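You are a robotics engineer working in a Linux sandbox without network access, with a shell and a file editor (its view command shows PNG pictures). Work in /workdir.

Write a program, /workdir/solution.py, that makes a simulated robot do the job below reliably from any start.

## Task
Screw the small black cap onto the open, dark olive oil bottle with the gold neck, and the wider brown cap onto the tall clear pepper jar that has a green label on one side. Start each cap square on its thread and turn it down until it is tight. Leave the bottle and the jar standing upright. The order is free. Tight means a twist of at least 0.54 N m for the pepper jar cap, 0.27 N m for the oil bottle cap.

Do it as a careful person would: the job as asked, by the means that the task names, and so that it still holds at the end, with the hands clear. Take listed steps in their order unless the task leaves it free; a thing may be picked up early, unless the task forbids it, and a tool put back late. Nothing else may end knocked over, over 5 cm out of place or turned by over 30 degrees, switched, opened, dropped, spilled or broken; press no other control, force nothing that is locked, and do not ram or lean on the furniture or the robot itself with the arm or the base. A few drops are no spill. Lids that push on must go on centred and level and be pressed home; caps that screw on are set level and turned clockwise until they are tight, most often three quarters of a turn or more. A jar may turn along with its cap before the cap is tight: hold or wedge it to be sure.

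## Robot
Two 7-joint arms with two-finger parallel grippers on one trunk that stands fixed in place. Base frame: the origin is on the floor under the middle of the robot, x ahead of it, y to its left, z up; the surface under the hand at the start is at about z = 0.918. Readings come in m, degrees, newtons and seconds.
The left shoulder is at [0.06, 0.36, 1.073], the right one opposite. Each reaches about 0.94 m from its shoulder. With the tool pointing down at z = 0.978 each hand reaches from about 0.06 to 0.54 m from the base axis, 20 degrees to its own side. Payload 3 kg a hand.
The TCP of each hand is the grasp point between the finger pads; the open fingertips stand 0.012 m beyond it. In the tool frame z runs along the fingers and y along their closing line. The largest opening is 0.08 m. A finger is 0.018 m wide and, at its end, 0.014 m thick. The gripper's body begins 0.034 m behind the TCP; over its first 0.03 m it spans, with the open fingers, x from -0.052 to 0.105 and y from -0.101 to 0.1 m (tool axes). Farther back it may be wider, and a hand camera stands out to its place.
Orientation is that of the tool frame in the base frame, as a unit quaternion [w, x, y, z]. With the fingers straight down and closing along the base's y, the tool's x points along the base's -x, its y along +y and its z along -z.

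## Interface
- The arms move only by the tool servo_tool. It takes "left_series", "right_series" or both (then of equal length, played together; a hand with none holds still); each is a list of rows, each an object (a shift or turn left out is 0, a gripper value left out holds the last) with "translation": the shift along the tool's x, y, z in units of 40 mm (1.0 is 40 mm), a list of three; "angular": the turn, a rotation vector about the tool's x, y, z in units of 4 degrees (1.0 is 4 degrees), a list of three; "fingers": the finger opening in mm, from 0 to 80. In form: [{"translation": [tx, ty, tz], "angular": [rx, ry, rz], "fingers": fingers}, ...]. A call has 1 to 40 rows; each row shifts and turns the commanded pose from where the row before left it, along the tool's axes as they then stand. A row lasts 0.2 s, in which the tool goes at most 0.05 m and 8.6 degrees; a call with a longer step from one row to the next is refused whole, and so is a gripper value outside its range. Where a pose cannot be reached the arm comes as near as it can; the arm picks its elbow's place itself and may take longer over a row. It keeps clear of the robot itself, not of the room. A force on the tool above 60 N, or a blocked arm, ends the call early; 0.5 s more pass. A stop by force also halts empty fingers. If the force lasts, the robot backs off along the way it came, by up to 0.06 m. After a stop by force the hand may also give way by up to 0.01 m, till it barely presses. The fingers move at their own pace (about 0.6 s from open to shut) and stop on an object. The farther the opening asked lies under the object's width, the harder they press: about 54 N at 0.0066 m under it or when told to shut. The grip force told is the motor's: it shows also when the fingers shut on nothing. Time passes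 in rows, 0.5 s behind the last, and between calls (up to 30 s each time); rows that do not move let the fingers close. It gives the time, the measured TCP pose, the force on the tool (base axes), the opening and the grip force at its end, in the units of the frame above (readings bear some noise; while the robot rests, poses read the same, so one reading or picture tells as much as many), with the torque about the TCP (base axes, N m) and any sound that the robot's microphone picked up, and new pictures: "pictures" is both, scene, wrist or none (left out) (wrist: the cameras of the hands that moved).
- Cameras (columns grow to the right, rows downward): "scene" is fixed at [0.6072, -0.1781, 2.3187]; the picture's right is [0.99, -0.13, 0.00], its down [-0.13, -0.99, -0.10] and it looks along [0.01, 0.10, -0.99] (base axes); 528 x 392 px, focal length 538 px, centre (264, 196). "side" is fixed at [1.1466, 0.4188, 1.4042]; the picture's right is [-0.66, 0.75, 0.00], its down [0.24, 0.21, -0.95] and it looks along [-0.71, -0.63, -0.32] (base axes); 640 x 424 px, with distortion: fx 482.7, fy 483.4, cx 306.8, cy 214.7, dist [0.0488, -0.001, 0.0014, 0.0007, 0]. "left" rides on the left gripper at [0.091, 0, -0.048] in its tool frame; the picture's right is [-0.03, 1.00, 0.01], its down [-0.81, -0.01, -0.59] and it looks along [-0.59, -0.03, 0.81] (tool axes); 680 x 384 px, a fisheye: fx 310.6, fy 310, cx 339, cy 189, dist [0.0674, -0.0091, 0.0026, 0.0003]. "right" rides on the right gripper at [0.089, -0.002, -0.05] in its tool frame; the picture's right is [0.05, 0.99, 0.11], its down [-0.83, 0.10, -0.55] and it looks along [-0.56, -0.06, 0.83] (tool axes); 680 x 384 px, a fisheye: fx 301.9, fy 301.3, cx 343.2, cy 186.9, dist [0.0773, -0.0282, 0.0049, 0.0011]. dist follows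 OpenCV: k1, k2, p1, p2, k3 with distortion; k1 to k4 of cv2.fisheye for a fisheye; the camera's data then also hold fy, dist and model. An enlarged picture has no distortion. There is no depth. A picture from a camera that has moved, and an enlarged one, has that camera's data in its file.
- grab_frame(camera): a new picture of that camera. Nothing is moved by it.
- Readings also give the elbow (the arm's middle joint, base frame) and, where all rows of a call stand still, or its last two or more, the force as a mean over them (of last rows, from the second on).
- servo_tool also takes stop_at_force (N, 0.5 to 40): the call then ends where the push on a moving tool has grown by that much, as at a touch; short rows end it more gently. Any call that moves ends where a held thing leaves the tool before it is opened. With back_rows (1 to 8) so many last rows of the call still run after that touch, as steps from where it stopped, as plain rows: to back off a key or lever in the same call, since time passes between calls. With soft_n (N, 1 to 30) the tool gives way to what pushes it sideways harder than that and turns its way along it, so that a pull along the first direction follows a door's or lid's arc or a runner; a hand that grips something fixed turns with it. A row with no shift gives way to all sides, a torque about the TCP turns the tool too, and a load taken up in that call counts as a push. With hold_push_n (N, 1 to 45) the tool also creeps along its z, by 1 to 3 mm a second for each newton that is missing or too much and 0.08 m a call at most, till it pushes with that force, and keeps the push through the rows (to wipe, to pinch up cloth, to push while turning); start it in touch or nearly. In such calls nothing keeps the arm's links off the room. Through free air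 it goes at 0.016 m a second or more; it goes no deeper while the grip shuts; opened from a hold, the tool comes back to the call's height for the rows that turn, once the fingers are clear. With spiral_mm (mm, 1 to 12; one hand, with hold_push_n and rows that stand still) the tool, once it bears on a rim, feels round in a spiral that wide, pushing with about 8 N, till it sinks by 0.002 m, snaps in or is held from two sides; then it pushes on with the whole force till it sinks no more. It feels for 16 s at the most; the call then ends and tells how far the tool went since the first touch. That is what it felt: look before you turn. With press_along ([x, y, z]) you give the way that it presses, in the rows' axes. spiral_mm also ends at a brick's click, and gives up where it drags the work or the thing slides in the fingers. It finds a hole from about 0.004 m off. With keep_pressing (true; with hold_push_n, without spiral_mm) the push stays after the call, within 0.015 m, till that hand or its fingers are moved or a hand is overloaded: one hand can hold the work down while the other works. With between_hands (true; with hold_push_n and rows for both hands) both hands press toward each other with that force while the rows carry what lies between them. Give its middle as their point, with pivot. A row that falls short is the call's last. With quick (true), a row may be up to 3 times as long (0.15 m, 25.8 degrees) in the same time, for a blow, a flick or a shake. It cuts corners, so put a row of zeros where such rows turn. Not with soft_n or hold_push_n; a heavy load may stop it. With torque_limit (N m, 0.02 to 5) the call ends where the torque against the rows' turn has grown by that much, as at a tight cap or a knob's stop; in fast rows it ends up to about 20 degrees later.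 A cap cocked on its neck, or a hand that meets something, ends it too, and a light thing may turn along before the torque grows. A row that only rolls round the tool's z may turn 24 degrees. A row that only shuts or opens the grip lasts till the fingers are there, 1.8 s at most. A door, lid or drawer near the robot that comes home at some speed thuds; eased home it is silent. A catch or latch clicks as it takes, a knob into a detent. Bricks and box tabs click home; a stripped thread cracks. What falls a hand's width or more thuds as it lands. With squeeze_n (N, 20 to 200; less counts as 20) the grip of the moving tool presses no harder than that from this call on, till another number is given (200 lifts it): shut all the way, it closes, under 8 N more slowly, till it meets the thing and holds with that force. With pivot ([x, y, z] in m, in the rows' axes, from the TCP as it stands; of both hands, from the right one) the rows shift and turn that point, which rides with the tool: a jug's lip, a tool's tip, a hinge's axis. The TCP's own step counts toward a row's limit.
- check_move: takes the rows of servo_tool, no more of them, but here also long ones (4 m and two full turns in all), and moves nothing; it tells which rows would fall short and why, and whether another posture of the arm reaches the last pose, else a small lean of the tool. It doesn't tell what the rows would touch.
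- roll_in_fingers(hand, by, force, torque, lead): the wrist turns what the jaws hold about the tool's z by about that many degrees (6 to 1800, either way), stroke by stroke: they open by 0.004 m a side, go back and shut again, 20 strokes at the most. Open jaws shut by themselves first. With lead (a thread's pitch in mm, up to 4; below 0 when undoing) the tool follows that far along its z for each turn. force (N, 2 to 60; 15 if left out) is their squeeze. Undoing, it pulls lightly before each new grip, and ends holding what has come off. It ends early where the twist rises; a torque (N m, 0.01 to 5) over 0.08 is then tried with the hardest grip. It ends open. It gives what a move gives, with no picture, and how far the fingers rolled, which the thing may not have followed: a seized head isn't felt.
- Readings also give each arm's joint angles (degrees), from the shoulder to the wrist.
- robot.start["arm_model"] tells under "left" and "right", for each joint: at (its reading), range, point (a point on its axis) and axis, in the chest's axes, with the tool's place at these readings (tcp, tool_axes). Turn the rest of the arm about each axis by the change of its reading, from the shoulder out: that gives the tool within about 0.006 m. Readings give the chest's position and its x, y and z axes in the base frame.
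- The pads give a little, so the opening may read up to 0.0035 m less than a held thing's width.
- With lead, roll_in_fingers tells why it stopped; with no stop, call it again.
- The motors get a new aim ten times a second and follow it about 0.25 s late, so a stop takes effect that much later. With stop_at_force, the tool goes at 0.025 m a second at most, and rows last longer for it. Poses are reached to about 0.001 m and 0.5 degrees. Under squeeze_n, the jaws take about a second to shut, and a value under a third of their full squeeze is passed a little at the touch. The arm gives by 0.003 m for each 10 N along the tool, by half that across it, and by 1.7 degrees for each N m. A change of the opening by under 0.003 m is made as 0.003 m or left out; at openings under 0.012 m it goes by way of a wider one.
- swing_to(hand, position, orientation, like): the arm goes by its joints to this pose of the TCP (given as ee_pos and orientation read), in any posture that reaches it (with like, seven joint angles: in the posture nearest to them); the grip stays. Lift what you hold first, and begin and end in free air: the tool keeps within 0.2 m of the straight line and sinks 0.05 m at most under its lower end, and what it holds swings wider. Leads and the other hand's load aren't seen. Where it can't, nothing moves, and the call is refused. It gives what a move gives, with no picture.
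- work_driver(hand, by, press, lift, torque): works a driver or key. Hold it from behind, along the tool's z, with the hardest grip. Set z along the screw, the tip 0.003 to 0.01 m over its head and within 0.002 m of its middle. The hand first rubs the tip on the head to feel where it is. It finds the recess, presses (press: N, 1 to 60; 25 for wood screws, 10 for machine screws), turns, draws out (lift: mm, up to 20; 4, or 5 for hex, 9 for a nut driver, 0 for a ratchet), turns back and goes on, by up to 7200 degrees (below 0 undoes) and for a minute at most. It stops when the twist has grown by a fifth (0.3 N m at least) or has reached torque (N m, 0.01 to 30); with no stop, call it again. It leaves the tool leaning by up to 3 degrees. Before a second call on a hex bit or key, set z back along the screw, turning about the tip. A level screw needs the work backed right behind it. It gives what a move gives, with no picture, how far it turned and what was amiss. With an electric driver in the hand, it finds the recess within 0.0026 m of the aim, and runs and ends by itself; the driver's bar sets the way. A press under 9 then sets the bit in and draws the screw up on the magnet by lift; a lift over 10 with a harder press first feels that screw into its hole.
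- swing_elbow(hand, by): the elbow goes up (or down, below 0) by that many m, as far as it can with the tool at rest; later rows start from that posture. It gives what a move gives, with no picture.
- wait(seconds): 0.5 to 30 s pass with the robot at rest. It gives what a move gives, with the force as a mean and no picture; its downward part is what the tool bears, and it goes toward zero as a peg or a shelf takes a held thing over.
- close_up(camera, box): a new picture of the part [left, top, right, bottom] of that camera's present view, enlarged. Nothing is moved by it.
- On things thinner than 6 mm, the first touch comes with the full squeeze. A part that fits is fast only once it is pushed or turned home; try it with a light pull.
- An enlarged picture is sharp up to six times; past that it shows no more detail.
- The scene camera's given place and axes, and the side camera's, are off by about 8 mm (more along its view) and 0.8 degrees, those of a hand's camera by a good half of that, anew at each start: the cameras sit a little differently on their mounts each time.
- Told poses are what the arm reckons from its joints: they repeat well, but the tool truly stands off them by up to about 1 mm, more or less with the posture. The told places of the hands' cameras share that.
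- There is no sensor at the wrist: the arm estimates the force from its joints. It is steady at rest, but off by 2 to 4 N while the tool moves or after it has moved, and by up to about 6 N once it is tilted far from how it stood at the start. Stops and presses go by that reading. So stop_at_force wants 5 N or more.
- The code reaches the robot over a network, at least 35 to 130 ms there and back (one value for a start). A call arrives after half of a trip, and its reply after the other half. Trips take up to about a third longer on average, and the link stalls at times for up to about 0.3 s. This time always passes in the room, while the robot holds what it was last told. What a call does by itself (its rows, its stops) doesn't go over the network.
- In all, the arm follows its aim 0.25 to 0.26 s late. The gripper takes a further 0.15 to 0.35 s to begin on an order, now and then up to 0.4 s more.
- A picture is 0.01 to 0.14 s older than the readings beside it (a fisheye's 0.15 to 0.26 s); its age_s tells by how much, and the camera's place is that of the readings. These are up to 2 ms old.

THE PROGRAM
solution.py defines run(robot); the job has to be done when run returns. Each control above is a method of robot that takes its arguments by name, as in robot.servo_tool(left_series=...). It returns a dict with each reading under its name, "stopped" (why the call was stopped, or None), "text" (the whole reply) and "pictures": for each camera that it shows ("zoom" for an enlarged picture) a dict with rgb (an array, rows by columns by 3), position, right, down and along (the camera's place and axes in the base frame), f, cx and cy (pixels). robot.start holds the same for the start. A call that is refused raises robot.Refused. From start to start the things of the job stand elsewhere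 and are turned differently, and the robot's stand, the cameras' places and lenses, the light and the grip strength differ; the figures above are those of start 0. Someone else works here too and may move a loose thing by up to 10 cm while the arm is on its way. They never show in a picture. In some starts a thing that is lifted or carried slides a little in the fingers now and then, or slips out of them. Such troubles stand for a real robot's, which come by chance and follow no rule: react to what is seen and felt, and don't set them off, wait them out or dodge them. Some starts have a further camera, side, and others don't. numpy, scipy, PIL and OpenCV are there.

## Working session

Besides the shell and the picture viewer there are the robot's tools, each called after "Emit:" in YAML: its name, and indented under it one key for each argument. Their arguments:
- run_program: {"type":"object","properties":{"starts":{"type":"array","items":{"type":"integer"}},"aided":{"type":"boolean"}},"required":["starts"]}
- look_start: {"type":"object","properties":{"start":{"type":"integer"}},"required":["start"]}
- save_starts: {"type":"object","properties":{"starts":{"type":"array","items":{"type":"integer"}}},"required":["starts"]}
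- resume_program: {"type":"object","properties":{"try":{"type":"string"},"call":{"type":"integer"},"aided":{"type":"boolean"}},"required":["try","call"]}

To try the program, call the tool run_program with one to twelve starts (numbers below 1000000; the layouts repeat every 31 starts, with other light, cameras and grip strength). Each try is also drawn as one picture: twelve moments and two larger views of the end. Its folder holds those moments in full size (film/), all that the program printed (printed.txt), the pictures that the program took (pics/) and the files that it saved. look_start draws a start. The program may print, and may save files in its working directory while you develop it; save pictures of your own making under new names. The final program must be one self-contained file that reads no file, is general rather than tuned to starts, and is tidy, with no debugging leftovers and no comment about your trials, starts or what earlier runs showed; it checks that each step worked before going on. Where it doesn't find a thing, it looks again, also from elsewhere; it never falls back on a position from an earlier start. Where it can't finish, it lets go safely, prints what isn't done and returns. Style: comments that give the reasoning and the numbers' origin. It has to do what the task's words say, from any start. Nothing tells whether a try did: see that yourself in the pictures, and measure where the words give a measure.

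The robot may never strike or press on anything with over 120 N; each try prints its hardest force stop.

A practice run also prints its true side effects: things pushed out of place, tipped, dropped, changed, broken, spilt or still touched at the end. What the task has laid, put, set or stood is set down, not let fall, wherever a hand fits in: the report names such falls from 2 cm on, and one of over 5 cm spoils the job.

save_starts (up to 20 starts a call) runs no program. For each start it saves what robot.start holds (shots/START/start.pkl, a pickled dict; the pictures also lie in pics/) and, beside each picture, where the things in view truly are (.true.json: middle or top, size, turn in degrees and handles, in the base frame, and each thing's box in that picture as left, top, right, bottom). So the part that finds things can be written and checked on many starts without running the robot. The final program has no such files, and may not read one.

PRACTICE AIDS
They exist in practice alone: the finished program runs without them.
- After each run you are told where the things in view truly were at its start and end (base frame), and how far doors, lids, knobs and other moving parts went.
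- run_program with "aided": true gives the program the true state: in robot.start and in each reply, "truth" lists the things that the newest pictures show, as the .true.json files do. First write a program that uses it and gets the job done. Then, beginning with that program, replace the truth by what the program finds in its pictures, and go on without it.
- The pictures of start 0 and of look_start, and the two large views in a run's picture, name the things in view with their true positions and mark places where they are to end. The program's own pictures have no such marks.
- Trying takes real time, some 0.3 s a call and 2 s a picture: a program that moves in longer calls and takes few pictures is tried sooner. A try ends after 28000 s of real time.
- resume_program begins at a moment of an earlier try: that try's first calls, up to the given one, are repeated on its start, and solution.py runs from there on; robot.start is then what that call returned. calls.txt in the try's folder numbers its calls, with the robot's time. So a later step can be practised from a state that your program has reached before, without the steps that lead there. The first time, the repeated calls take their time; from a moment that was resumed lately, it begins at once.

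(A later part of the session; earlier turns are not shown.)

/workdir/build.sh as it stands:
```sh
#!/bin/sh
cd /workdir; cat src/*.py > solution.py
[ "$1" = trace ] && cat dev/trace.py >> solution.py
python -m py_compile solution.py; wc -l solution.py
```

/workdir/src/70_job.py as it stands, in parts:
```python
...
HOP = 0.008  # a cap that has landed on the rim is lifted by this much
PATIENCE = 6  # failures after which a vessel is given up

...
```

Emit:
run_program:
  starts: [17,19,21,23,24,26,14,20]
  aided: true

```text
start 17: the program ran to its end; ended at 398 s after 219 calls; force stops 0; side effects: none; picture: runs/031_start17/film.png
truly, at the start (base frame, m): olive oil bottle middle [0.726, -0.16, 1.032], turned -154.0 degrees; pepper jar middle [0.857, 0.029, 1.009], turned -46.0 degrees; salt jar clasp middle [0.6, 0.479, 0.996], turned to 0.0 degrees (shut 0.0, open 100.0)
truly, at the end (base frame, m): olive oil bottle middle [0.725, -0.161, 1.032], turned -154.0 degrees; pepper jar middle [0.852, 0.042, 1.009], turned -47.0 degrees
truly, parts that move: salt jar clasp turns from 0 (shut) to 100 (open) degrees: 0 at the start, 0 to 0 on the way, 0 at the end; salt jar lid turns from 0 (shut) to 125 (open) degrees: -0 at the start, -0 to -0 on the way, -0 at the end
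The black cap is tight on the oil bottle: 0.77 N m after 272 degrees.
The brown cap is tight on the pepper jar: 0.94 N m after 272 degrees.
calls 219 real 662

start 19: the program ran to its end; ended at 449 s after 233 calls; force stops 0; side effects: none; picture: runs/031_start19/film.png
truly, at the start (base frame, m): olive oil bottle middle [0.583, 0.074, 1.031], turned 157.0 degrees; pepper jar middle [0.571, -0.105, 1.008], turned -128.0 degrees; vinegar bottle cap middle [0.557, -0.255, 1.17], turned -156.0 degrees; paper bag middle [0.568, -0.249, 1.042]; salt jar clasp middle [0.582, 0.393, 0.995], turned to 0.0 degrees (shut 0.0, open 100.0); salt jar lid middle [0.621, 0.375, 0.99], turned to -0.0 degrees (shut 0.0, open 125.0); vinegar bottle middle [0.557, -0.255, 1.044], turned -156.0 degrees; salt jar middle [0.621, 0.375, 0.946], turned -114.0 degrees; paper towel roll middle [0.473, -0.495, 1.081], turned -61.0 degrees; oil bottle cap middle [0.683, 0.15, 0.919], turned -76.0 degrees
truly, at the end (base frame, m): olive oil bottle middle [0.584, 0.075, 1.031], turned 155.0 degrees; pepper jar middle [0.57, -0.106, 1.008], turned -129.0 degrees; vinegar bottle cap middle [0.557, -0.255, 1.17], turned -156.0 degrees; paper towel roll middle [0.473, -0.495, 1.081], turned -61.0 degrees
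truly, parts that move: salt jar clasp turns from 0 (shut) to 100 (open) degrees: 0 at the start, 0 to 0 on the way, 0 at the end; salt jar lid turns from 0 (shut) to 125 (open) degrees: -0 at the start, -0 to -0 on the way, -0 at the end
The black cap is tight on the oil bottle: 0.66 N m after 273 degrees.
The brown cap is tight on the pepper jar: 1.15 N m after 272 degrees.
calls 233 real 729

start 21: the program ran to its end; ended at 968 s after 439 calls; force stops 0; side effects: none; picture: runs/031_start21/film.png
truly, at the start (base frame, m): olive oil bottle middle [0.908, 0.072, 1.037], turned -18.0 degrees; pepper jar middle [0.733, 0.243, 1.014], turned 134.0 degrees; squash end middle [0.551, 0.288, 0.966], turned 43.0 degrees; squash half middle [0.534, 0.184, 0.989], turned 53.0 degrees; squash end middle [0.612, 0.262, 0.966], turned 5.0 degrees; squash half middle [0.396, 0.169, 0.993], turned 47.0 degrees; vinegar bottle cap middle [0.915, 0.318, 1.176], turned 15.0 degrees; ice cream scoop middle [0.42, 0.04, 0.971], turned 30.0 degrees; glass lid middle [0.4, -0.349, 1.03], turned -164.0 degrees
truly, at the end (base frame, m): olive oil bottle middle [0.909, 0.073, 1.037], turned -20.0 degrees; pepper jar middle [0.719, 0.235, 1.014], turned 134.0 degrees; glass lid middle [0.4, -0.349, 1.03], turned -164.0 degrees
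truly, parts that move: salt jar lid turns from 0 (shut) to 125 (open) degrees: -0 at the start, -0 to -0 on the way, -0 at the end; salt jar clasp turns from 0 (shut) to 100 (open) degrees: 0 at the start, 0 to 0 on the way, 0 at the end; mixer speed dial turns from 0 (shut) to 120 (open) degrees: 0 at the start, 0 to 0 on the way, 0 at the end; food cupboard left door turns from 0 (shut) to 92 (open) degrees: 0 at the start, 0 to 0 on the way, 0 at the end
The black cap is tight on the oil bottle: 0.60 N m after 279 degrees.
Looking again, since the left arm was stopped: stopped in row 5 (left hand): the held thing left the tool; the commanded pose is now the measured one.
Looking again, since the left arm was stopped: stopped in row 4 (left hand): the held thing left the tool; the commanded pose is now the measured one.
Looking again, since the left arm was stopped: stopped (left hand): the held thing left the tool; the commanded pose is now the measured one.
The brown cap is tight on the pepper jar: 0.92 N m after 272 degrees.
Looking again, since the left arm was stopped: stopped in row 16 (left hand): the held thing left the tool; the commanded pose is now the measured one.
Looking again, since the left arm was stopped: stopped in row 9 (left hand): the held thing left the tool; the commanded pose is now the measured one.
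calls 439 real 1418

start 23: the program ran to its end; ended at 645 s after 308 calls; force stops 0; side effects: none; picture: runs/031_start23/film.png
truly, at the start (base frame, m): olive oil bottle middle [0.463, -0.063, 1.041], turned -52.0 degrees; pepper jar middle [0.614, -0.045, 1.018], turned -9.0 degrees; vinegar bottle cap middle [0.564, -0.332, 1.18], turned -154.0 degrees; paper bag middle [0.575, -0.325, 1.052]; vinegar bottle middle [0.564, -0.331, 1.054], turned -154.0 degrees
truly, at the end (base frame, m): olive oil bottle middle [0.461, -0.066, 1.041], turned -51.0 degrees; pepper jar middle [0.618, -0.044, 1.018], turned -11.0 degrees; vinegar bottle cap middle [0.564, -0.332, 1.18], turned -154.0 degrees; paper towel roll middle [0.477, -0.561, 1.079], turned -79.0 degrees; paper bag middle [0.575, -0.325, 1.052]
truly, parts that move: salt jar lid turns from 0 (shut) to 125 (open) degrees: -0 at the start, -0 to -0 on the way, -0 at the end; salt jar clasp turns from 0 (shut) to 100 (open) degrees: 0 at the start, 0 to 0 on the way, 0 at the end
The black cap is tight on the oil bottle: 0.85 N m after 273 degrees.
Looking again, since the right arm was stopped: stopped in row 1 (right hand): the held thing left the tool; the commanded pose is now the measured one.
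Looking again, since the right arm was stopped: stopped in row 6 (right hand): the held thing left the tool; the commanded pose is now the measured one.
The brown cap is tight on the pepper jar: 1.22 N m after 273 degrees.
calls 308 real 1045

start 24: the program ran to its end; ended at 397 s after 214 calls; force stops 0; side effects: none; picture: runs/031_start24/film.png
truly, at the start (base frame, m): olive oil bottle middle [0.362, -0.086, 1.045], turned 110.0 degrees; pepper jar middle [0.686, -0.074, 1.022], turned 175.0 degrees; vinegar bottle cap middle [0.537, -0.207, 1.184], turned -162.0 degrees; paper bag middle [0.549, -0.201, 1.056]; vinegar bottle middle [0.537, -0.206, 1.058], turned -162.0 degrees; paper towel roll middle [0.498, -0.516, 1.1], turned -105.0 degrees
truly, at the end (base frame, m): olive oil bottle middle [0.362, -0.088, 1.045], turned 109.0 degrees; pepper jar middle [0.701, -0.073, 1.022], turned 175.0 degrees; vinegar bottle cap middle [0.537, -0.207, 1.184], turned -162.0 degrees; paper towel roll middle [0.498, -0.516, 1.1], turned -105.0 degrees; oil bottle cap middle [0.362, -0.088, 1.16], turned -36.0 degrees
truly, parts that move: salt jar clasp turns from 0 (shut) to 100 (open) degrees: 0 at the start, 0 to 0 on the way, 0 at the end; salt jar lid turns from 0 (shut) to 125 (open) degrees: -0 at the start, -0 to -0 on the way, -0 at the end; food cupboard right door turns from 0 (shut) to 105 (open) degrees: 0 at the start, 0 to 0 on the way, 0 at the end; mixer speed dial turns from 0 (shut) to 120 (open) degrees: 0 at the start, 0 to 0 on the way, 0 at the end
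The black cap is tight on the oil bottle: 0.57 N m after 278 degrees.
The brown cap is tight on the pepper jar: 0.93 N m after 272 degrees.
calls 214 real 636

start 26: the program ran to its end; ended at 353 s after 196 calls; force stops 0; side effects: none; picture: runs/031_start26/film.png
truly, at the start (base frame, m): olive oil bottle middle [0.446, -0.066, 1.03], turned 23.0 degrees; pepper jar middle [0.54, 0.039, 1.007], turned 75.0 degrees; vinegar bottle cap middle [0.49, -0.248, 1.169], turned -167.0 degrees; paper bag middle [0.502, -0.244, 1.041]; vinegar bottle middle [0.49, -0.248, 1.043], turned -167.0 degrees; paper towel roll middle [0.407, -0.456, 1.084], turned -82.0 degrees; salt jar clasp middle [0.742, 0.365, 0.995], turned to 0.0 degrees (shut 0.0, open 100.0); salt jar lid middle [0.77, 0.399, 0.989], turned to -0.0 degrees (shut 0.0, open 125.0); oil bottle cap middle [0.68, 0.13, 0.918], turned -73.0 degrees; salt jar middle [0.77, 0.399, 0.946], turned -39.0 degrees
truly, at the end (base frame, m): olive oil bottle middle [0.445, -0.067, 1.03], turned 22.0 degrees; pepper jar middle [0.537, 0.039, 1.007], turned 74.0 degrees; vinegar bottle cap middle [0.49, -0.248, 1.169], turned -167.0 degrees; paper towel roll middle [0.407, -0.456, 1.084], turned -82.0 degrees
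truly, parts that move: salt jar clasp turns from 0 (shut) to 100 (open) degrees: 0 at the start, 0 to 0 on the way, 0 at the end; salt jar lid turns from 0 (shut) to 125 (open) degrees: -0 at the start, -0 to -0 on the way, -0 at the end; food cupboard right door turns from 0 (shut) to 105 (open) degrees: 0 at the start, 0 to 0 on the way, 0 at the end
The black cap is tight on the oil bottle: 0.60 N m after 269 degrees.
The brown cap is tight on the pepper jar: 1.09 N m after 272 degrees.
calls 196 real 583

start 14: the program ran to its end; ended at 541 s after 303 calls; force stops 0; side effects: none; picture: runs/031_start14/film.png
truly, at the start (base frame, m): olive oil bottle middle [0.882, 0.143, 1.028], turned 12.0 degrees; pepper jar middle [0.746, 0.445, 1.005], turned -88.0 degrees; squash half middle [0.533, 0.209, 0.98], turned 57.0 degrees; squash half middle [0.396, 0.186, 0.985], turned 51.0 degrees; squash end middle [0.543, 0.315, 0.958], turned 47.0 degrees; squash end middle [0.605, 0.292, 0.956], turned 9.0 degrees; salt jar lid middle [0.665, -0.253, 0.987], turned to -0.0 degrees (shut 0.0, open 125.0); salt jar clasp middle [0.703, -0.233, 0.993], turned to 0.0 degrees (shut 0.0, open 100.0); carving board middle [0.461, 0.117, 0.927], turned 93.0 degrees; glass lid middle [0.403, -0.363, 1.018], turned -174.0 degrees; ice cream scoop middle [0.427, 0.06, 0.962], turned 33.0 degrees; salt jar middle [0.665, -0.254, 0.943], turned 119.0 degrees
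truly, at the end (base frame, m): olive oil bottle middle [0.898, 0.144, 1.028], turned 10.0 degrees; pepper jar middle [0.736, 0.459, 1.005], turned -86.0 degrees; glass lid middle [0.403, -0.363, 1.018], turned -174.0 degrees
truly, parts that move: salt jar lid turns from 0 (shut) to 125 (open) degrees: -0 at the start, -0 to -0 on the way, -0 at the end; salt jar clasp turns from 0 (shut) to 100 (open) degrees: 0 at the start, 0 to 0 on the way, 0 at the end
The black cap is tight on the oil bottle: 0.58 N m after 274 degrees.
The brown cap is tight on the pepper jar: 0.89 N m after 273 degrees.
calls 303 real 928

start 20: the program ran to its end; ended at 442 s after 231 calls; force stops 0; side effects: none; picture: runs/031_start20/film.png
truly, at the start (base frame, m): olive oil bottle middle [0.502, 0.016, 1.044], turned 140.0 degrees; pepper jar middle [0.545, -0.121, 1.021], turned 33.0 degrees; vinegar bottle cap middle [0.491, -0.256, 1.183], turned -165.0 degrees; paper bag middle [0.503, -0.251, 1.055]; vinegar bottle middle [0.491, -0.256, 1.057], turned -165.0 degrees; paper towel roll middle [0.373, -0.474, 1.091], turned -81.0 degrees; oil bottle cap middle [0.647, 0.153, 0.932], turned -67.0 degrees
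truly, at the end (base frame, m): olive oil bottle middle [0.502, 0.019, 1.044], turned 137.0 degrees; pepper jar middle [0.555, -0.107, 1.021], turned 33.0 degrees; vinegar bottle cap middle [0.491, -0.256, 1.183], turned -165.0 degrees; paper towel roll middle [0.373, -0.474, 1.091], turned -81.0 degrees; paper bag middle [0.503, -0.251, 1.055]; vinegar bottle middle [0.491, -0.256, 1.057], turned -165.0 degrees
truly, parts that move: salt jar clasp turns from 0 (shut) to 100 (open) degrees: 0 at the start, 0 to 0 on the way, 0 at the end; salt jar lid turns from 0 (shut) to 125 (open) degrees: -0 at the start, -0 to -0 on the way, -0 at the end; food cupboard right door turns from 0 (shut) to 105 (open) degrees: 0 at the start, 0 to 0 on the way, 0 at the end
The black cap is tight on the oil bottle: 0.53 N m after 278 degrees.
The brown cap is tight on the pepper jar: 0.90 N m after 273 degrees.
calls 231 real 781
```

```bash
cd /workdir && cat dev/lg.sh; grep -n -E "==|!!|>>|left the tool" runs/031_start21/log.txt | cut -c1-230 | grep -v stroke; cat runs/031_start21/printed.txt | tail -5; ls runs/031_start21
```

```text
#!/bin/bash
# brief log: steps, troubles, fits
grep -E '==|!!|fit|locate|stopped|leant|crack|thud|left the' runs/$1/log.txt | sed 's/oF \[[^]]*\]//; s/np.float64//' | cut -c1-${2:-150}
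1:   0 == SURVEY [ 0.52  0.2   1.48 15.   60.  ]
33: 183 == CARRY oil bottle [l y-15 p30 f1 h0.234 c0.4 ] [0.77   0.07   0.9159] 0.027
34: 183 == TAKE oil bottle [l y-15 p30 f1 h0.234 c0.4 ] 0.08
53: 248 == TAKE black cap [r y45 p60 f-1 h0.017 c2.0 ] 0.054400000000000004
68: 278 == SEAT oil bottle
84: 310 == TIGHTEN oil bottle
85: 311 == TAKE oil bottle [r y75 p5 f1 h0.135 c0.4 ] 0.08
94: 325 == TAKE black cap [l y0 p70 f1 h0.017 c1.9 80.0] 0.054400000000000004
138: 457 >> The black cap is tight on the oil bottle: 0.60 N m after 279 degrees.
139: 494 == CARRY oil bottle [l y-33 p30 f1 h0.240 c0.4 ] [0.909  0.0709 0.9159] 0.027
140: 494 == TAKE oil bottle [l y-33 p30 f1 h0.240 c0.4 ] 0.08
159: 568 == CARRY pepper jar [l y43 p60 f1 h0.187 c0.3 ] [ 0.7    -0.02    0.9159] 0.027
160: 568 == TAKE pepper jar [l y43 p60 f1 h0.187 c0.3 ] 0.08
170: 594   #153 t316 servo l 32  [0.756  0.1989 1.1296] yaw 127.9 F [2.4, -1.3, -1.1] Tz -0.18 oF [1.2, 0.8, 0.0] oTz 0.04 gap 0.0174 0.0   stopped in row 5 (left hand): the held thing left the tool; the commanded pose is now the 
171: 594 !! TROUBLE the left arm was stopped: stopped in row 5 (left hand): the held thing left the tool; the commanded pose is now the measured one
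172: 594 >> Looking again, since the left arm was stopped: stopped in row 5 (left hand): the held thing left the tool; the commanded pose is now the measured one.
173: 594 == WITHDRAW
178: 601 == SURVEY [ 0.511  0.224  1.483 21.    58.8  ]
207: 673 == CARRY pepper jar [l y41 p60 f1 h0.187 c0.3 ] [ 0.7    -0.03    0.9158] 0.027
208: 673 == TAKE pepper jar [l y41 p60 f1 h0.187 c0.3 ] 0.08
221: 710   #188 t408 servo l 32  [0.7524 0.1974 1.1305] yaw 127.4 F [1.3, -1.2, 1.1] Tz -0.17 oF [-0.3, -0.2, 0.4] oTz 0.15 gap 0.0021 0.1   stopped in row 4 (left hand): the held thing left the tool; the commanded pose is now the
222: 710 !! TROUBLE the left arm was stopped: stopped in row 4 (left hand): the held thing left the tool; the commanded pose is now the measured one
223: 710 >> Looking again, since the left arm was stopped: stopped in row 4 (left hand): the held thing left the tool; the commanded pose is now the measured one.
224: 710 == WITHDRAW
229: 717 == SURVEY [ 0.49  0.28  1.49 35.   56.  ]
258: 808 == CARRY pepper jar [l y40 p60 f1 h0.187 c0.3 ] [ 0.71   -0.01    0.9155] 0.027
259: 808 == TAKE pepper jar [l y40 p60 f1 h0.187 c0.3 ] 0.08
277: 860 == TAKE brown cap [l y-135 p80 f-1 h0.016 c1.0 ] 0.08
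288: 875 == SEAT pepper jar
289: 878   #241 t535 swing l 0  [0.7036 0.1601 1.119 ] yaw 89.7 F [1.2, -0.7, -0.8] Tz -0.05 oF [1.2, 0.7, -0.8] oTz 0.01 gap 0.0 0.0 dq 6  stopped (left hand): the held thing left the tool; the commanded pose is now the measured 
290: 878 !! TROUBLE the left arm was stopped: stopped (left hand): the held thing left the tool; the commanded pose is now the measured one
291: 878 >> Looking again, since the left arm was stopped: stopped (left hand): the held thing left the tool; the commanded pose is now the measured one.
292: 878 == WITHDRAW
295: 881 == SURVEY [ 0.52  0.2   1.48 15.   60.  ]
324: 949 == TAKE brown cap [l y-165 p80 f1 h0.016 c0.9 ] 0.08
338: 984 == SEAT pepper jar
354:1014 == TIGHTEN pepper jar
355:1014 == TAKE pepper jar [r y99 p15 f1 h0.130 c0.4 ] 0.08
368:1032 == TAKE brown cap [l y-45 p80 f1 h0.016 c1.7 60.0] 0.08
416:1147 >> The brown cap is tight on the pepper jar: 0.92 N m after 272 degrees.
417:1147 == CARRY pepper jar [l y9 p75 f1 h0.192 c0.2 ] [0.72   0.2354 0.9159] 0.027
418:1147 == TAKE pepper jar [l y9 p75 f1 h0.192 c0.2 ] 0.08
430:1170   #362 t764 servo l 25  [0.7188 0.1463 1.1352] yaw 120.0 F [0.5, -1.5, -0.5] Tz -0.23 oF [1.6, 1.2, 0.9] oTz -0.03 gap 0.051 0.0   stopped in row 16 (left hand): the held thing left the tool; the commanded pose is now the
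431:1170 !! TROUBLE the left arm was stopped: stopped in row 16 (left hand): the held thing left the tool; the commanded pose is now the measured one
432:1170 >> Looking again, since the left arm was stopped: stopped in row 16 (left hand): the held thing left the tool; the commanded pose is now the measured one.
433:1170 == WITHDRAW
438:1176 == SURVEY [ 0.511  0.224  1.483 21.    58.8  ]
464:1247 == CARRY pepper jar [l y29 p75 f1 h0.192 c0.2 ] [0.72   0.2354 0.9159] 0.027
465:1247 == TAKE pepper jar [l y29 p75 f1 h0.192 c0.2 ] 0.08
478:1282   #397 t859 servo l 12  [0.7202 0.2032 1.1353] yaw 128.2 F [0.5, -0.9, -0.6] Tz -0.24 oF [-0.3, 0.7, 0.0] oTz 0.19 gap 0.0 30.2   stopped in row 9 (left hand): the held thing left the tool; the commanded pose is now the m
479:1282 !! TROUBLE the left arm was stopped: stopped in row 9 (left hand): the held thing left the tool; the commanded pose is now the measured one
480:1282 >> Looking again, since the left arm was stopped: stopped in row 9 (left hand): the held thing left the tool; the commanded pose is now the measured one.
481:1282 == WITHDRAW
486:1288 == SURVEY [ 0.49  0.28  1.49 35.   56.  ]
512:1364 == CARRY pepper jar [l y37 p75 f1 h0.192 c0.2 ] [0.72   0.2354 0.9159] 0.027
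513:1364 == TAKE pepper jar [l y37 p75 f1 h0.192 c0.2 ] 0.08
531:1414 == WITHDRAW
534:1418 >> calls 439 real 1418
Looking again, since the left arm was stopped: stopped (left hand): the held thing left the tool; the commanded pose is now the measured one.
The brown cap is tight on the pepper jar: 0.92 N m after 272 degrees.
Looking again, since the left arm was stopped: stopped in row 16 (left hand): the held thing left the tool; the commanded pose is now the measured one.
Looking again, since the left arm was stopped: stopped in row 9 (left hand): the held thing left the tool; the commanded pose is now the measured one.
calls 439 real 1418
calls.txt
film
film.png
fits.pkl
log.txt
pics
printed.txt
room16.pkl
room173.pkl
room208.pkl
room259.pkl
room382.pkl
room417.pkl
solution.py
survey16.pkl
survey173.pkl
survey208.pkl
survey259.pkl
survey382.pkl
survey417.pkl
```

View /workdir/runs/031_start21/film.png

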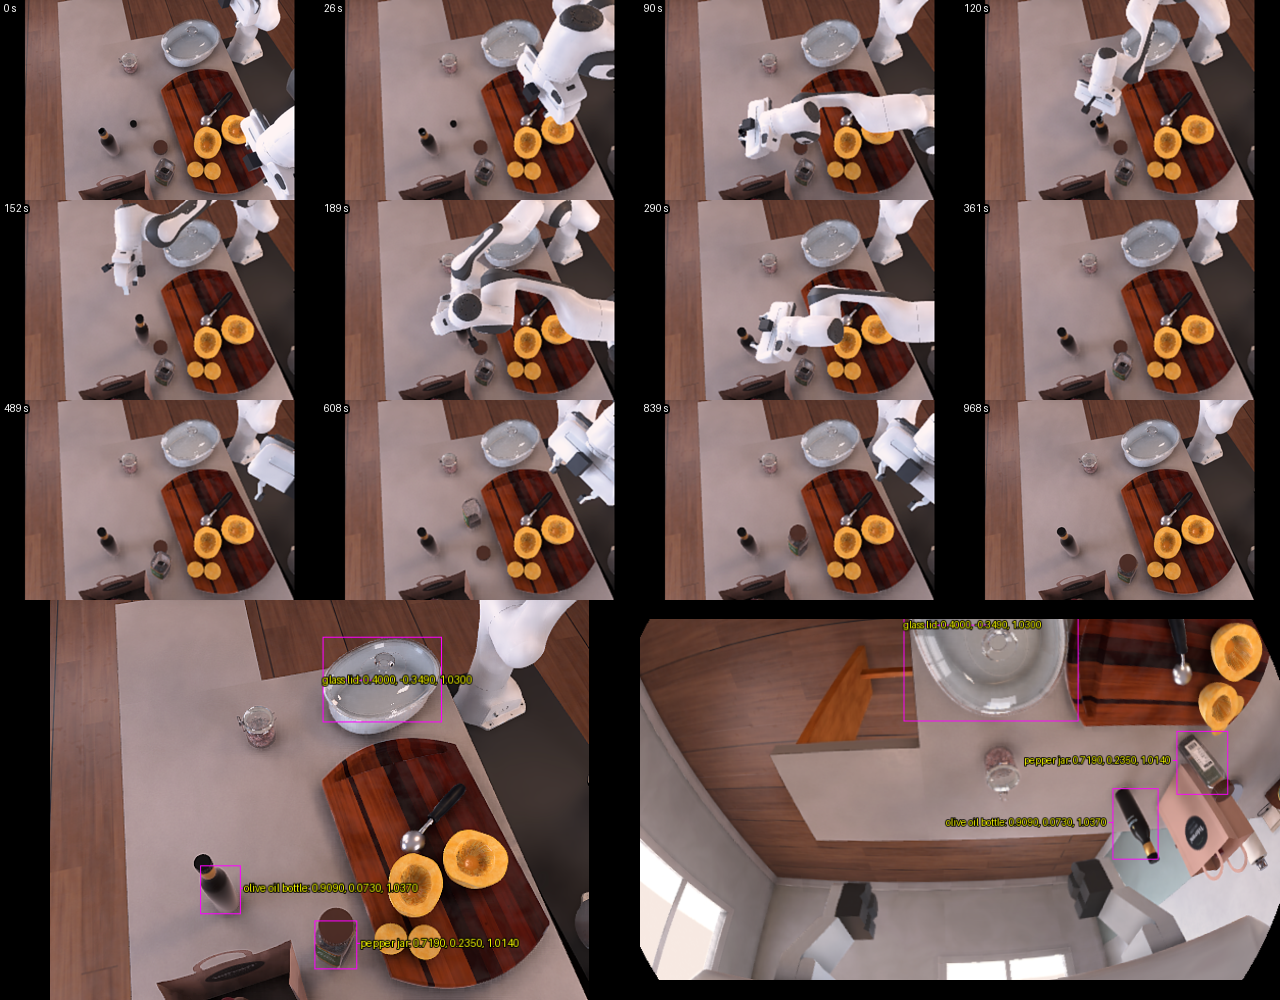

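```bash
cd /workdir && sed -n '25,32p;159,171p;198,222p;250,276p;417,431p;455,479p' runs/031_start21/log.txt | sed 's/oF \[[^]]*\]//' | cut -c1-200
```

```text
 132 fit black cap 24 [0.9056 0.0698 1.1454] moved [-2.2 -1.3 -2.1] yaw 0.0 share 0.27 
 156 locate pepper jar [0.7329 0.2429 0.916 ] yaw 133.4 share 0.73 ERR [-0.1 -0.1  1. ] yaw -0.6 tilt 0
 158 locate brown cap [0.7125 0.122  0.9157] yaw 0.0 share 0.86 
 159 fit brown cap 24 [0.736  0.2471 1.0874] moved [ 3.1  4.2 -7.6] yaw 0.0 share 0.22 
 159 fit oil bottle 24 [0.909  0.0709 0.9159] moved [ 1.2 -0.3  0. ] yaw 0.0 share 0.78 ERR [ 1.  -1.1  0.9] yaw 18.0 tilt 0
 160 fit black cap 24 [ 0.7962 -0.0214  0.9159] moved [-0.2  0.  -0. ] yaw 0.0 share 0.84 
 160 fit pepper jar 24 [0.733  0.2429 0.9159] moved [ 0.1 -0.   0. ] yaw 133.4 share 0.73 ERR [-0.  -0.1  0.9] yaw -0.6 tilt 0
 160 fit brown cap 24 [0.7124 0.122  0.9159] moved [-0.1 -0.  -0. ] yaw 0.0 share 0.86 
 568 == CARRY pepper jar [l y43 p60 f1 h0.187 c0.3 ] [ 0.7    -0.02    0.9159] 0.027
 568 == TAKE pepper jar [l y43 p60 f1 h0.187 c0.3 ] 0.08
 575   #142 t301 servo l 1  [0.849  0.1053 1.1948] yaw 60.1 F [2.5, -1.2, 0.6] Tz -0.33  oTz 0.15 gap 0.0798 0.1    
 577   #143 t303 swing l 0  [0.7693 0.0684 1.2581] yaw 75.0 F [1.4, -0.2, -0.3] Tz -0.24  oTz 0.08 gap 0.0798 0.1 dq 0   
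 579   #144 t305 swing l 0  [0.704  0.2155 1.1721] yaw 133.5 F [-0.1, -2.5, -0.7] Tz -0.21  oTz 0.11 gap 0.0798 0.1 dq 0   
 580 fit pepper jar 1 [0.7323 0.2427 0.9157] moved [-0.6 -0.2 -0.1] yaw 134.1 share 0.86 ERR [-0.7 -0.3  0.7] yaw 0.1 tilt 0
 581   #147 t307 servo l 3  [0.7145 0.2264 1.1445] yaw 133.5 F [-0.4, -2.6, 0.2] Tz -0.13  oTz 0.09 gap 0.0798 0.0    
 583 fit pepper jar 1 [0.7323 0.2427 0.9159] moved [ 0.  -0.   0.2] yaw 134.3 share 0.87 ERR [-0.7 -0.3  0.9] yaw 0.3 tilt 0
 585   #150 t311 servo l 11 {'stop_at_force': 10} [0.7325 0.2429 1.1029] yaw 133.3 F [1.7, -1.9, 0.8] Tz -0.15  oTz 0.05 gap 0.0798 0.1    
 588   #151 t313 servo l 1  [0.7324 0.2426 1.1047] yaw 133.4 F [0.8, -0.6, 4.0] Tz -0.25  oTz 0.04 gap 0.042 44.3    
 591   #152 t314 servo l 5  [0.733  0.243  1.1281] yaw 133.3 F [1.1, -2.1, -1.4] Tz -0.13  oTz 0.04 gap 0.042 44.0    
 594   #153 t316 servo l 32  [0.756  0.1989 1.1296] yaw 127.9 F [2.4, -1.3, -1.1] Tz -0.18  oTz 0.04 gap 0.0174 0.0   stopped in row 5 (left hand): the held thing left the tool; the commanded pose is 
 594 !! TROUBLE the left arm was stopped: stopped in row 5 (left hand): the held thing left the tool; the commanded pose is now the measured one
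 651 fit finger pads 12 [-0. -0.  0.] moved [-0. -0.  0.] yaw 0.0 share 0.98 
 651 mounts {'left': array([-0.0014,  0.002 , -0.0109, -0.0036,  0.0007, -0.0029]), 'right': array([ 0.0035,  0.0023, -0.0095, -0.0004, -0.002 , -0.0022])}
 659 locate oil bottle [0.9088 0.073  0.9164] yaw 0.0 share 0.84 ERR [-0.2 -0.   1.4] yaw 20.0 tilt 0
 664 locate pepper jar [0.733  0.2194 0.9158] yaw 131.3 share 0.76 ERR [0.  0.4 0.8] yaw 0.3 tilt 0
 665 locate brown cap [0.7121 0.122  0.9151] yaw 0.0 share 0.85 
 666 fit brown cap 24 [0.7389 0.2237 1.0886] moved [ 5.9  4.3 -6.2] yaw 0.0 share 0.22 
 666 fit oil bottle 24 [0.9093 0.073  0.9159] moved [ 0.5 -0.   0. ] yaw 0.0 share 0.83 ERR [ 0.3 -0.   0.9] yaw 20.0 tilt 0
 666 fit pepper jar 24 [0.733  0.2194 0.9158] moved [-0. -0. -0.] yaw 131.3 share 0.76 ERR [0.  0.4 0.8] yaw 0.3 tilt 0
 666 fit brown cap 24 [0.7117 0.1219 0.9158] moved [-0.4 -0.1 -0. ] yaw 0.0 share 0.85 
 673 == CARRY pepper jar [l y41 p60 f1 h0.187 c0.3 ] [ 0.7    -0.03    0.9158] 0.027
 673 == TAKE pepper jar [l y41 p60 f1 h0.187 c0.3 ] 0.08
 692   #174 t391 swing r 0  [ 0.4511 -0.4726  1.4529] yaw 98.5 F [1.0, 0.6, 0.3] Tz 0.1  oTz 0.04 gap 0.0801 0.0 dq 0   
 693   #175 t392 swing r 0  [ 0.3636 -0.4136  1.4303] yaw 89.5 F [0.5, 1.1, 0.3] Tz -0.01  oTz 0.11 gap 0.0801 0.1 dq 0   
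 693   #176 t393 servo l 1  [0.5121 0.2234 1.4822] yaw 111.2 F [0.9, -2.0, -1.4] Tz 0.11  oTz 0.01 gap 0.0798 0.0    
 694   #177 t394 swing l 0  [0.5668 0.2904 1.4504] yaw 122.0 F [0.7, -1.7, -0.2] Tz -0.27  oTz 0.09 gap 0.0798 0.1 dq 1   
 695   #178 t396 swing l 0  [0.6545 0.2775 1.3314] yaw 130.0 F [0.6, -1.2, -0.9] Tz -0.14  oTz 0.09 gap 0.0798 0.0 dq 1   
 697   #179 t397 swing l 0  [0.7031 0.1927 1.1723] yaw 131.4 F [0.4, -0.3, -1.8] Tz -0.28  oTz 0.06 gap 0.0798 0.1 dq 2   
 698 fit pepper jar 1 [0.7331 0.2188 0.9157] moved [ 0.  -0.6 -0.1] yaw 131.4 share 0.86 ERR [ 0.1 -0.2  0.7] yaw 0.4 tilt 0
 699   #182 t400 servo l 3  [0.7151 0.2037 1.1445] yaw 130.9 F [1.8, -1.9, -0.9] Tz -0.17  oTz 0.04 gap 0.0798 0.1    
 701 fit pepper jar 1 [0.7329 0.219  0.9155] moved [-0.1  0.2 -0.2] yaw 131.5 share 0.87 ERR [-0.1 -0.   0.5] yaw 0.5 tilt 0
 703   #185 t404 servo l 11 {'stop_at_force': 10} [0.7333 0.2189 1.1018] yaw 131.6 F [1.4, -3.3, -0.5] Tz 0.03  oTz 0.12 gap 0.0798 0.1    
 705   #186 t405 servo l 1  [0.7332 0.2183 1.1046] yaw 131.4 F [2.1, -2.2, 2.1] Tz -0.09  oTz 0.16 gap 0.042 44.6    
 708   #187 t407 servo l 5  [0.7333 0.2187 1.1267] yaw 131.4 F [1.3, -1.8, -1.9] Tz -0.08  oTz 0.16 gap 0.0414 41.4    
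 710   #188 t408 servo l 32  [0.7524 0.1974 1.1305] yaw 127.4 F [1.3, -1.2, 1.1] Tz -0.17  oTz 0.15 gap 0.0021 0.1   stopped in row 4 (left hand): the held thing left the tool; the commanded pose is n
 710 !! TROUBLE the left arm was stopped: stopped in row 4 (left hand): the held thing left the tool; the commanded pose is now the measured one
 767 mounts {'left': array([-0.0017,  0.002 , -0.0106, -0.0039,  0.0019, -0.0035]), 'right': array([ 0.0035,  0.0023, -0.0095, -0.0007, -0.0022, -0.001 ])}
 776 locate oil bottle [0.9101 0.0737 0.9162] yaw 0.0 share 0.85 ERR [1.1 0.7 1.2] yaw 20.0 tilt 0
 782 locate pepper jar [0.7388 0.2141 0.9155] yaw 130.0 share 0.76 ERR [0.8 1.1 0.5] yaw 0.0 tilt 0
 783 locate brown cap [0.713  0.1226 0.9147] yaw 0.0 share 0.86 
 783 fit brown cap 24 [0.7445 0.2183 1.086 ] moved [ 5.7  4.2 -8.5] yaw 0.0 share 0.20 
 783 fit oil bottle 24 [0.9109 0.0735 0.9155] moved [ 0.7 -0.2  0. ] yaw 0.0 share 0.83 ERR [1.9 0.5 0.5] yaw 20.0 tilt 0
 784 fit pepper jar 24 [0.7388 0.2141 0.9155] moved [ 0. -0. -0.] yaw 130.0 share 0.76 ERR [0.8 1.1 0.5] yaw 0.0 tilt 0
 784 fit brown cap 24 [0.7126 0.1227 0.9155] moved [-0.4  0.1 -0. ] yaw 0.0 share 0.84 
 808 == CARRY pepper jar [l y40 p60 f1 h0.187 c0.3 ] [ 0.71   -0.01    0.9155] 0.027
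 808 == TAKE pepper jar [l y40 p60 f1 h0.187 c0.3 ] 0.08
 828   #209 t489 swing r 0  [ 0.4456 -0.4976  1.456 ] yaw 91.7 F [1.0, -0.4, 0.7] Tz 0.13  oTz -0.24 gap 0.0801 0.0 dq 0   
 829   #210 t491 swing r 0  [ 0.3637 -0.4132  1.4311] yaw 89.6 F [0.6, 1.4, -0.2] Tz 0.1  oTz -0.14 gap 0.0801 0.0 dq 1   
 829   #211 t491 servo l 1  [0.4891 0.2798 1.4897] yaw 124.9 F [2.0, -2.7, 0.2] Tz -0.17  oTz 0.06 gap 0.0801 0.1    
 830   #212 t493 swing l 0  [0.5556 0.3297 1.4532] yaw 129.5 F [0.3, -1.5, 0.2] Tz -0.18  oTz 0.01 gap 0.0801 0.0 dq 1   
 831   #213 t494 swing l 0  [0.6528 0.2976 1.3353] yaw 132.6 F [1.2, -2.3, -0.7] Tz -0.13  oTz 0.0 gap 0.0801 0.1 dq 1   
 833   #214 t496 swing l 0  [0.7082 0.1881 1.1717] yaw 129.9 F [0.8, -1.1, 0.2] Tz -0.07  oTz 0.04 gap 0.0801 0.1 dq 1   
 834 fit pepper jar 1 [0.7378 0.2131 0.9157] moved [-1.  -1.   0.2] yaw 130.1 share 0.86 ERR [-0.2  0.1  0.7] yaw 0.1 tilt 0
 835   #217 t498 servo l 3  [0.7192 0.1971 1.1449] yaw 129.9 F [0.6, -1.8, 0.1] Tz -0.1  oTz 0.04 gap 0.0801 0.1    
 836 fit pepper jar 1 [0.7378 0.2132 0.9155] moved [ 0.1  0.1 -0.2] yaw 130.1 share 0.83 ERR [-0.2  0.2  0.5] yaw 0.1 tilt 0
 838   #220 t502 servo l 11 {'stop_at_force': 10} [0.7377 0.2136 1.1023] yaw 130.3 F [2.3, -2.5, -0.4] Tz -0.21  oTz -0.01 gap 0.0801 0.1    
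 841   #221 t504 servo l 1  [0.7377 0.213  1.1047] yaw 130.4 F [1.0, -3.6, 1.9] Tz -0.19  oTz 0.07 gap 0.042 43.8    
 843   #222 t505 servo l 5  [0.7378 0.2133 1.128 ] yaw 129.9 F [0.9, -2.0, -3.2] Tz -0.31  oTz 0.07 gap 0.0417 41.7    
 852   #223 t512 servo l 29  [ 0.7102 -0.01    1.1298] yaw 100.2 F [1.3, -1.0, -1.4] Tz -0.21  oTz 0.03 gap 0.0417 42.2    
 855   #224 t514 servo l 16 {'stop_at_force': 6} [ 0.7098 -0.0096  1.1161] yaw 100.3 F [0.2, -1.4, 0.2] Tz -0.06  oTz 0.02 gap 0.0417 42.1   stopped in row 10 (left hand): the force on the tool change
 856   #225 t515 servo l 1  [ 0.7098 -0.0097  1.1161] yaw 100.2 F [-0.6, -1.8, -1.7] Tz -0.06  oTz 0.02 gap 0.0795 0.0    
 858   #226 t517 servo l 8  [ 0.6715 -0.0166  1.1854] yaw 100.2 F [3.1, -1.1, -1.0] Tz -0.01  oTz 0.08 gap 0.0795 0.1    
 859 fit pepper jar 1 [ 0.707  -0.0076  0.9156] moved [-3.   2.4  0.1] yaw 99.8 share 0.86 ERR [ 0.  -0.6  0.6] yaw -0.2 tilt 0
1147 == CARRY pepper jar [l y9 p75 f1 h0.192 c0.2 ] [0.72   0.2354 0.9159] 0.027
1147 == TAKE pepper jar [l y9 p75 f1 h0.192 c0.2 ] 0.08
1148   #349 t744 swing r 0  [ 0.6508 -0.1844  1.1962] yaw 175.4 F [-1.3, -0.5, 0.4] Tz -0.08  oTz -0.16 gap 0.0801 0.0 dq 2   
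1150   #350 t746 swing r 0  [ 0.5383 -0.2963  1.326 ] yaw 136.7 F [-0.2, 0.2, 0.4] Tz -0.14  oTz -0.08 gap 0.0801 0.2 dq 0   
1152   #351 t748 swing r 0  [ 0.3642 -0.4131  1.4308] yaw 90.0 F [0.7, 0.6, -0.4] Tz 0.04  oTz -0.17 gap 0.0801 0.1 dq 0   
1152   #352 t749 servo l 1  [ 0.7015 -0.0031  1.1876] yaw 41.9 F [0.9, -1.4, -1.1] Tz -0.18  oTz 0.03 gap 0.0798 0.2    
1154   #353 t751 swing l 0  [ 0.6931 -0.0144  1.1842] yaw 98.7 F [1.1, -2.8, 0.2] Tz -0.29  oTz 0.13 gap 0.0798 0.0 dq 3   
1156 fit pepper jar 1 [ 0.7135 -0.0114  0.915 ] moved [0.3 0.  0.1] yaw 99.0 share 0.86 ERR [ 0.5 -0.4 -0. ] yaw 0.0 tilt 0
1157   #356 t753 servo l 3  [ 0.7005 -0.0135  1.1533] yaw 99.1 F [-0.3, -1.2, -1.0] Tz -0.17  oTz 0.1 gap 0.0798 0.1    
1158 fit pepper jar 1 [ 0.7132 -0.0114  0.9149] moved [-0.3  0.  -0.1] yaw 99.1 share 0.81 ERR [ 0.2 -0.4 -0.1] yaw 0.1 tilt 0
1161   #359 t757 servo l 11 {'stop_at_force': 10} [ 0.7132 -0.011   1.1061] yaw 98.6 F [1.4, -1.2, -0.7] Tz -0.1  oTz 0.07 gap 0.0798 0.1    
1163   #360 t759 servo l 1  [ 0.7131 -0.011   1.1061] yaw 98.6 F [1.2, -1.1, -0.5] Tz -0.09  oTz 0.07 gap 0.0612 43.9    
1165   #361 t760 servo l 5  [ 0.7137 -0.0117  1.1345] yaw 98.5 F [0.5, -1.6, -1.8] Tz -0.13  oTz 0.06 gap 0.0612 43.7    
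1170   #362 t764 servo l 25  [0.7188 0.1463 1.1352] yaw 120.0 F [0.5, -1.5, -0.5] Tz -0.23  oTz -0.03 gap 0.051 0.0   stopped in row 16 (left hand): the held thing left the tool; the commanded pose is
1170 !! TROUBLE the left arm was stopped: stopped in row 16 (left hand): the held thing left the tool; the commanded pose is now the measured one
1227 fit finger pads 12 [ 0.0002  0.0003 -0.0012] moved [ 0.2  0.3 -1.2] yaw 0.0 share 0.98 
1227 fit finger pads 12 [-0.     -0.0008  0.0002] moved [-0.  -0.8  0.2] yaw 0.0 share 0.98 
1228 fit finger pads 12 [ 0.  0. -0.] moved [ 0.  0. -0.] yaw 0.0 share 0.98 
1228 fit finger pads 12 [-0. -0.  0.] moved [-0. -0.  0.] yaw 0.0 share 0.99 
1228 mounts {'left': array([-0.0014,  0.0021, -0.0106, -0.0042,  0.    , -0.0019]), 'right': array([ 0.0036,  0.0023, -0.0094, -0.0006, -0.0028, -0.    ])}
1237 locate oil bottle [0.9091 0.0722 0.9168] yaw 0.0 share 0.86 ERR [ 0.1 -0.8  1.8] yaw 20.0 tilt 0
1245 locate pepper jar [0.7196 0.1193 0.9159] yaw 119.1 share 0.81 ERR [ 0.6 -0.7  0.9] yaw 0.1 tilt 0
1246 fit oil bottle 24 [0.9095 0.0722 0.9164] moved [ 0.5 -0.   0. ] yaw 0.0 share 0.85 ERR [ 0.5 -0.8  1.4] yaw 20.0 tilt 0
1246 fit pepper jar 24 [0.7194 0.1193 0.9164] moved [-0.2 -0.  -0. ] yaw 119.2 share 0.81 ERR [ 0.4 -0.7  1.4] yaw 0.2 tilt 0
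1247 == CARRY pepper jar [l y29 p75 f1 h0.192 c0.2 ] [0.72   0.2354 0.9159] 0.027
1247 == TAKE pepper jar [l y29 p75 f1 h0.192 c0.2 ] 0.08
1261   #383 t839 swing r 0  [ 0.4524 -0.4723  1.4535] yaw 98.7 F [0.3, 0.6, 0.5] Tz 0.14  oTz -0.18 gap 0.0801 0.0 dq 0   
1262   #384 t840 swing r 0  [ 0.3635 -0.4141  1.4307] yaw 89.7 F [0.8, 0.4, -0.7] Tz 0.14  oTz -0.13 gap 0.0801 0.1 dq 1   
1263   #385 t841 servo l 1  [0.5126 0.2233 1.4833] yaw 111.3 F [0.0, -2.0, -0.5] Tz -0.19  oTz 0.14 gap 0.0801 0.0    
1265   #386 t843 swing l 0  [0.5726 0.25   1.4518] yaw 114.6 F [1.2, -0.8, 0.1] Tz -0.2  oTz 0.12 gap 0.0801 0.0 dq 2   
1266   #387 t844 swing l 0  [0.6546 0.2118 1.3457] yaw 118.5 F [0.3, -1.0, 0.1] Tz -0.06  oTz 0.04 gap 0.0801 0.0 dq 5   
1268   #388 t846 swing l 0  [0.7011 0.1101 1.1861] yaw 119.3 F [0.6, -1.7, -0.5] Tz -0.05  oTz 0.13 gap 0.0801 0.0 dq 1   
1269 fit pepper jar 1 [0.7196 0.1198 0.915 ] moved [ 0.3  0.5 -1.3] yaw 119.2 share 0.87 ERR [ 0.6 -0.2  0. ] yaw 0.2 tilt 0
1271   #391 t849 servo l 3  [0.7089 0.1129 1.1527] yaw 118.9 F [0.2, -3.2, -0.3] Tz -0.04  oTz 0.19 gap 0.0801 0.2    
1272 fit pepper jar 1 [0.7195 0.1194 0.9155] moved [-0.1 -0.4  0.5] yaw 119.2 share 0.93 ERR [ 0.5 -0.6  0.5] yaw 0.2 tilt 0
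1274   #394 t853 servo l 11 {'stop_at_force': 10} [0.7199 0.1197 1.1078] yaw 119.4 F [1.4, -0.9, 0.2] Tz -0.07  oTz 0.2 gap 0.0801 0.0    
1276   #395 t855 servo l 1  [0.7198 0.1196 1.108 ] yaw 119.4 F [1.6, -0.8, 0.4] Tz -0.05  oTz 0.19 gap 0.0612 44.0    
1279   #396 t856 servo l 5  [0.7194 0.1191 1.1347] yaw 118.9 F [1.0, -1.0, -2.5] Tz -0.12  oTz 0.2 gap 0.0612 44.4    
1282   #397 t859 servo l 12  [0.7202 0.2032 1.1353] yaw 128.2 F [0.5, -0.9, -0.6] Tz -0.24  oTz 0.19 gap 0.0 30.2   stopped in row 9 (left hand): the held thing left the tool; the commanded pose is no
1282 !! TROUBLE the left arm was stopped: stopped in row 9 (left hand): the held thing left the tool; the commanded pose is now the measured one
```

```bash
cd /workdir && sed -i "s/^PATIENCE = 6 /PATIENCE = 10 /" src/70_job.py && ./build.sh trace && grep -n -E "==|!!|>>" runs/031_start23/log.txt | cut -c1-130 | grep -v -E "stroke|TAKE|Looking|WITHD"; grep -h -E "#[0-9]+ .*left the tool" runs/0[23]*/log.txt | wc -l; for f in runs/0[23]*/log.txt; do n=$(grep -c -E "#[0-9]+ .*left the tool" $f); [ $n -gt 0 ] && echo -n "$(basename $(dirname $f)):$n "; done
```

```text
1732 solution.py
1:   0 == SURVEY [ 0.52  0.2   1.48 15.   60.  ]
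45: 200 == SEAT oil bottle
68: 259 == TIGHTEN oil bottle
118: 406 >> The black cap is tight on the oil bottle: 0.85 N m after 273 degrees.
119: 445 == CARRY pepper jar [r y80 p75 f1 h0.187 c0.3 ] [0.62   0.04   0.9201] 0.027
133: 485 !! TROUBLE the right arm was stopped: stopped in row 1 (right hand): the held thing left the tool; the commanded pose is 
140: 494 == SURVEY [ 0.511  0.224  1.483 21.    58.8  ]
169: 613 == CARRY pepper jar [r y80 p75 f1 h0.187 c0.3 ] [0.56   0.08   0.9202] 0.027
185: 654 !! TROUBLE the right arm was stopped: stopped in row 6 (right hand): the held thing left the tool; the commanded pose is 
192: 660 == SURVEY [ 0.49  0.28  1.49 35.   56.  ]
221: 776 == CARRY pepper jar [r y80 p60 f1 h0.187 c0.2 ] [0.63   0.14   0.9193] 0.027
255: 846 == SEAT pepper jar
271: 875 == TIGHTEN pepper jar
335:1003 >> The brown cap is tight on the pepper jar: 1.22 N m after 273 degrees.
336:1003 == CARRY pepper jar [r y80 p75 f1 h0.192 c0.3 ] [ 0.6142 -0.0461  0.9201] 0.027
361:1045 >> calls 308 real 1045
21
023_start2:3 023_start33:2 023_start64:1 024_start9:1 025_start5:3 025_start7:1 030_start16:2 030_start20:1 031_start21:5 031_start23:2 
```

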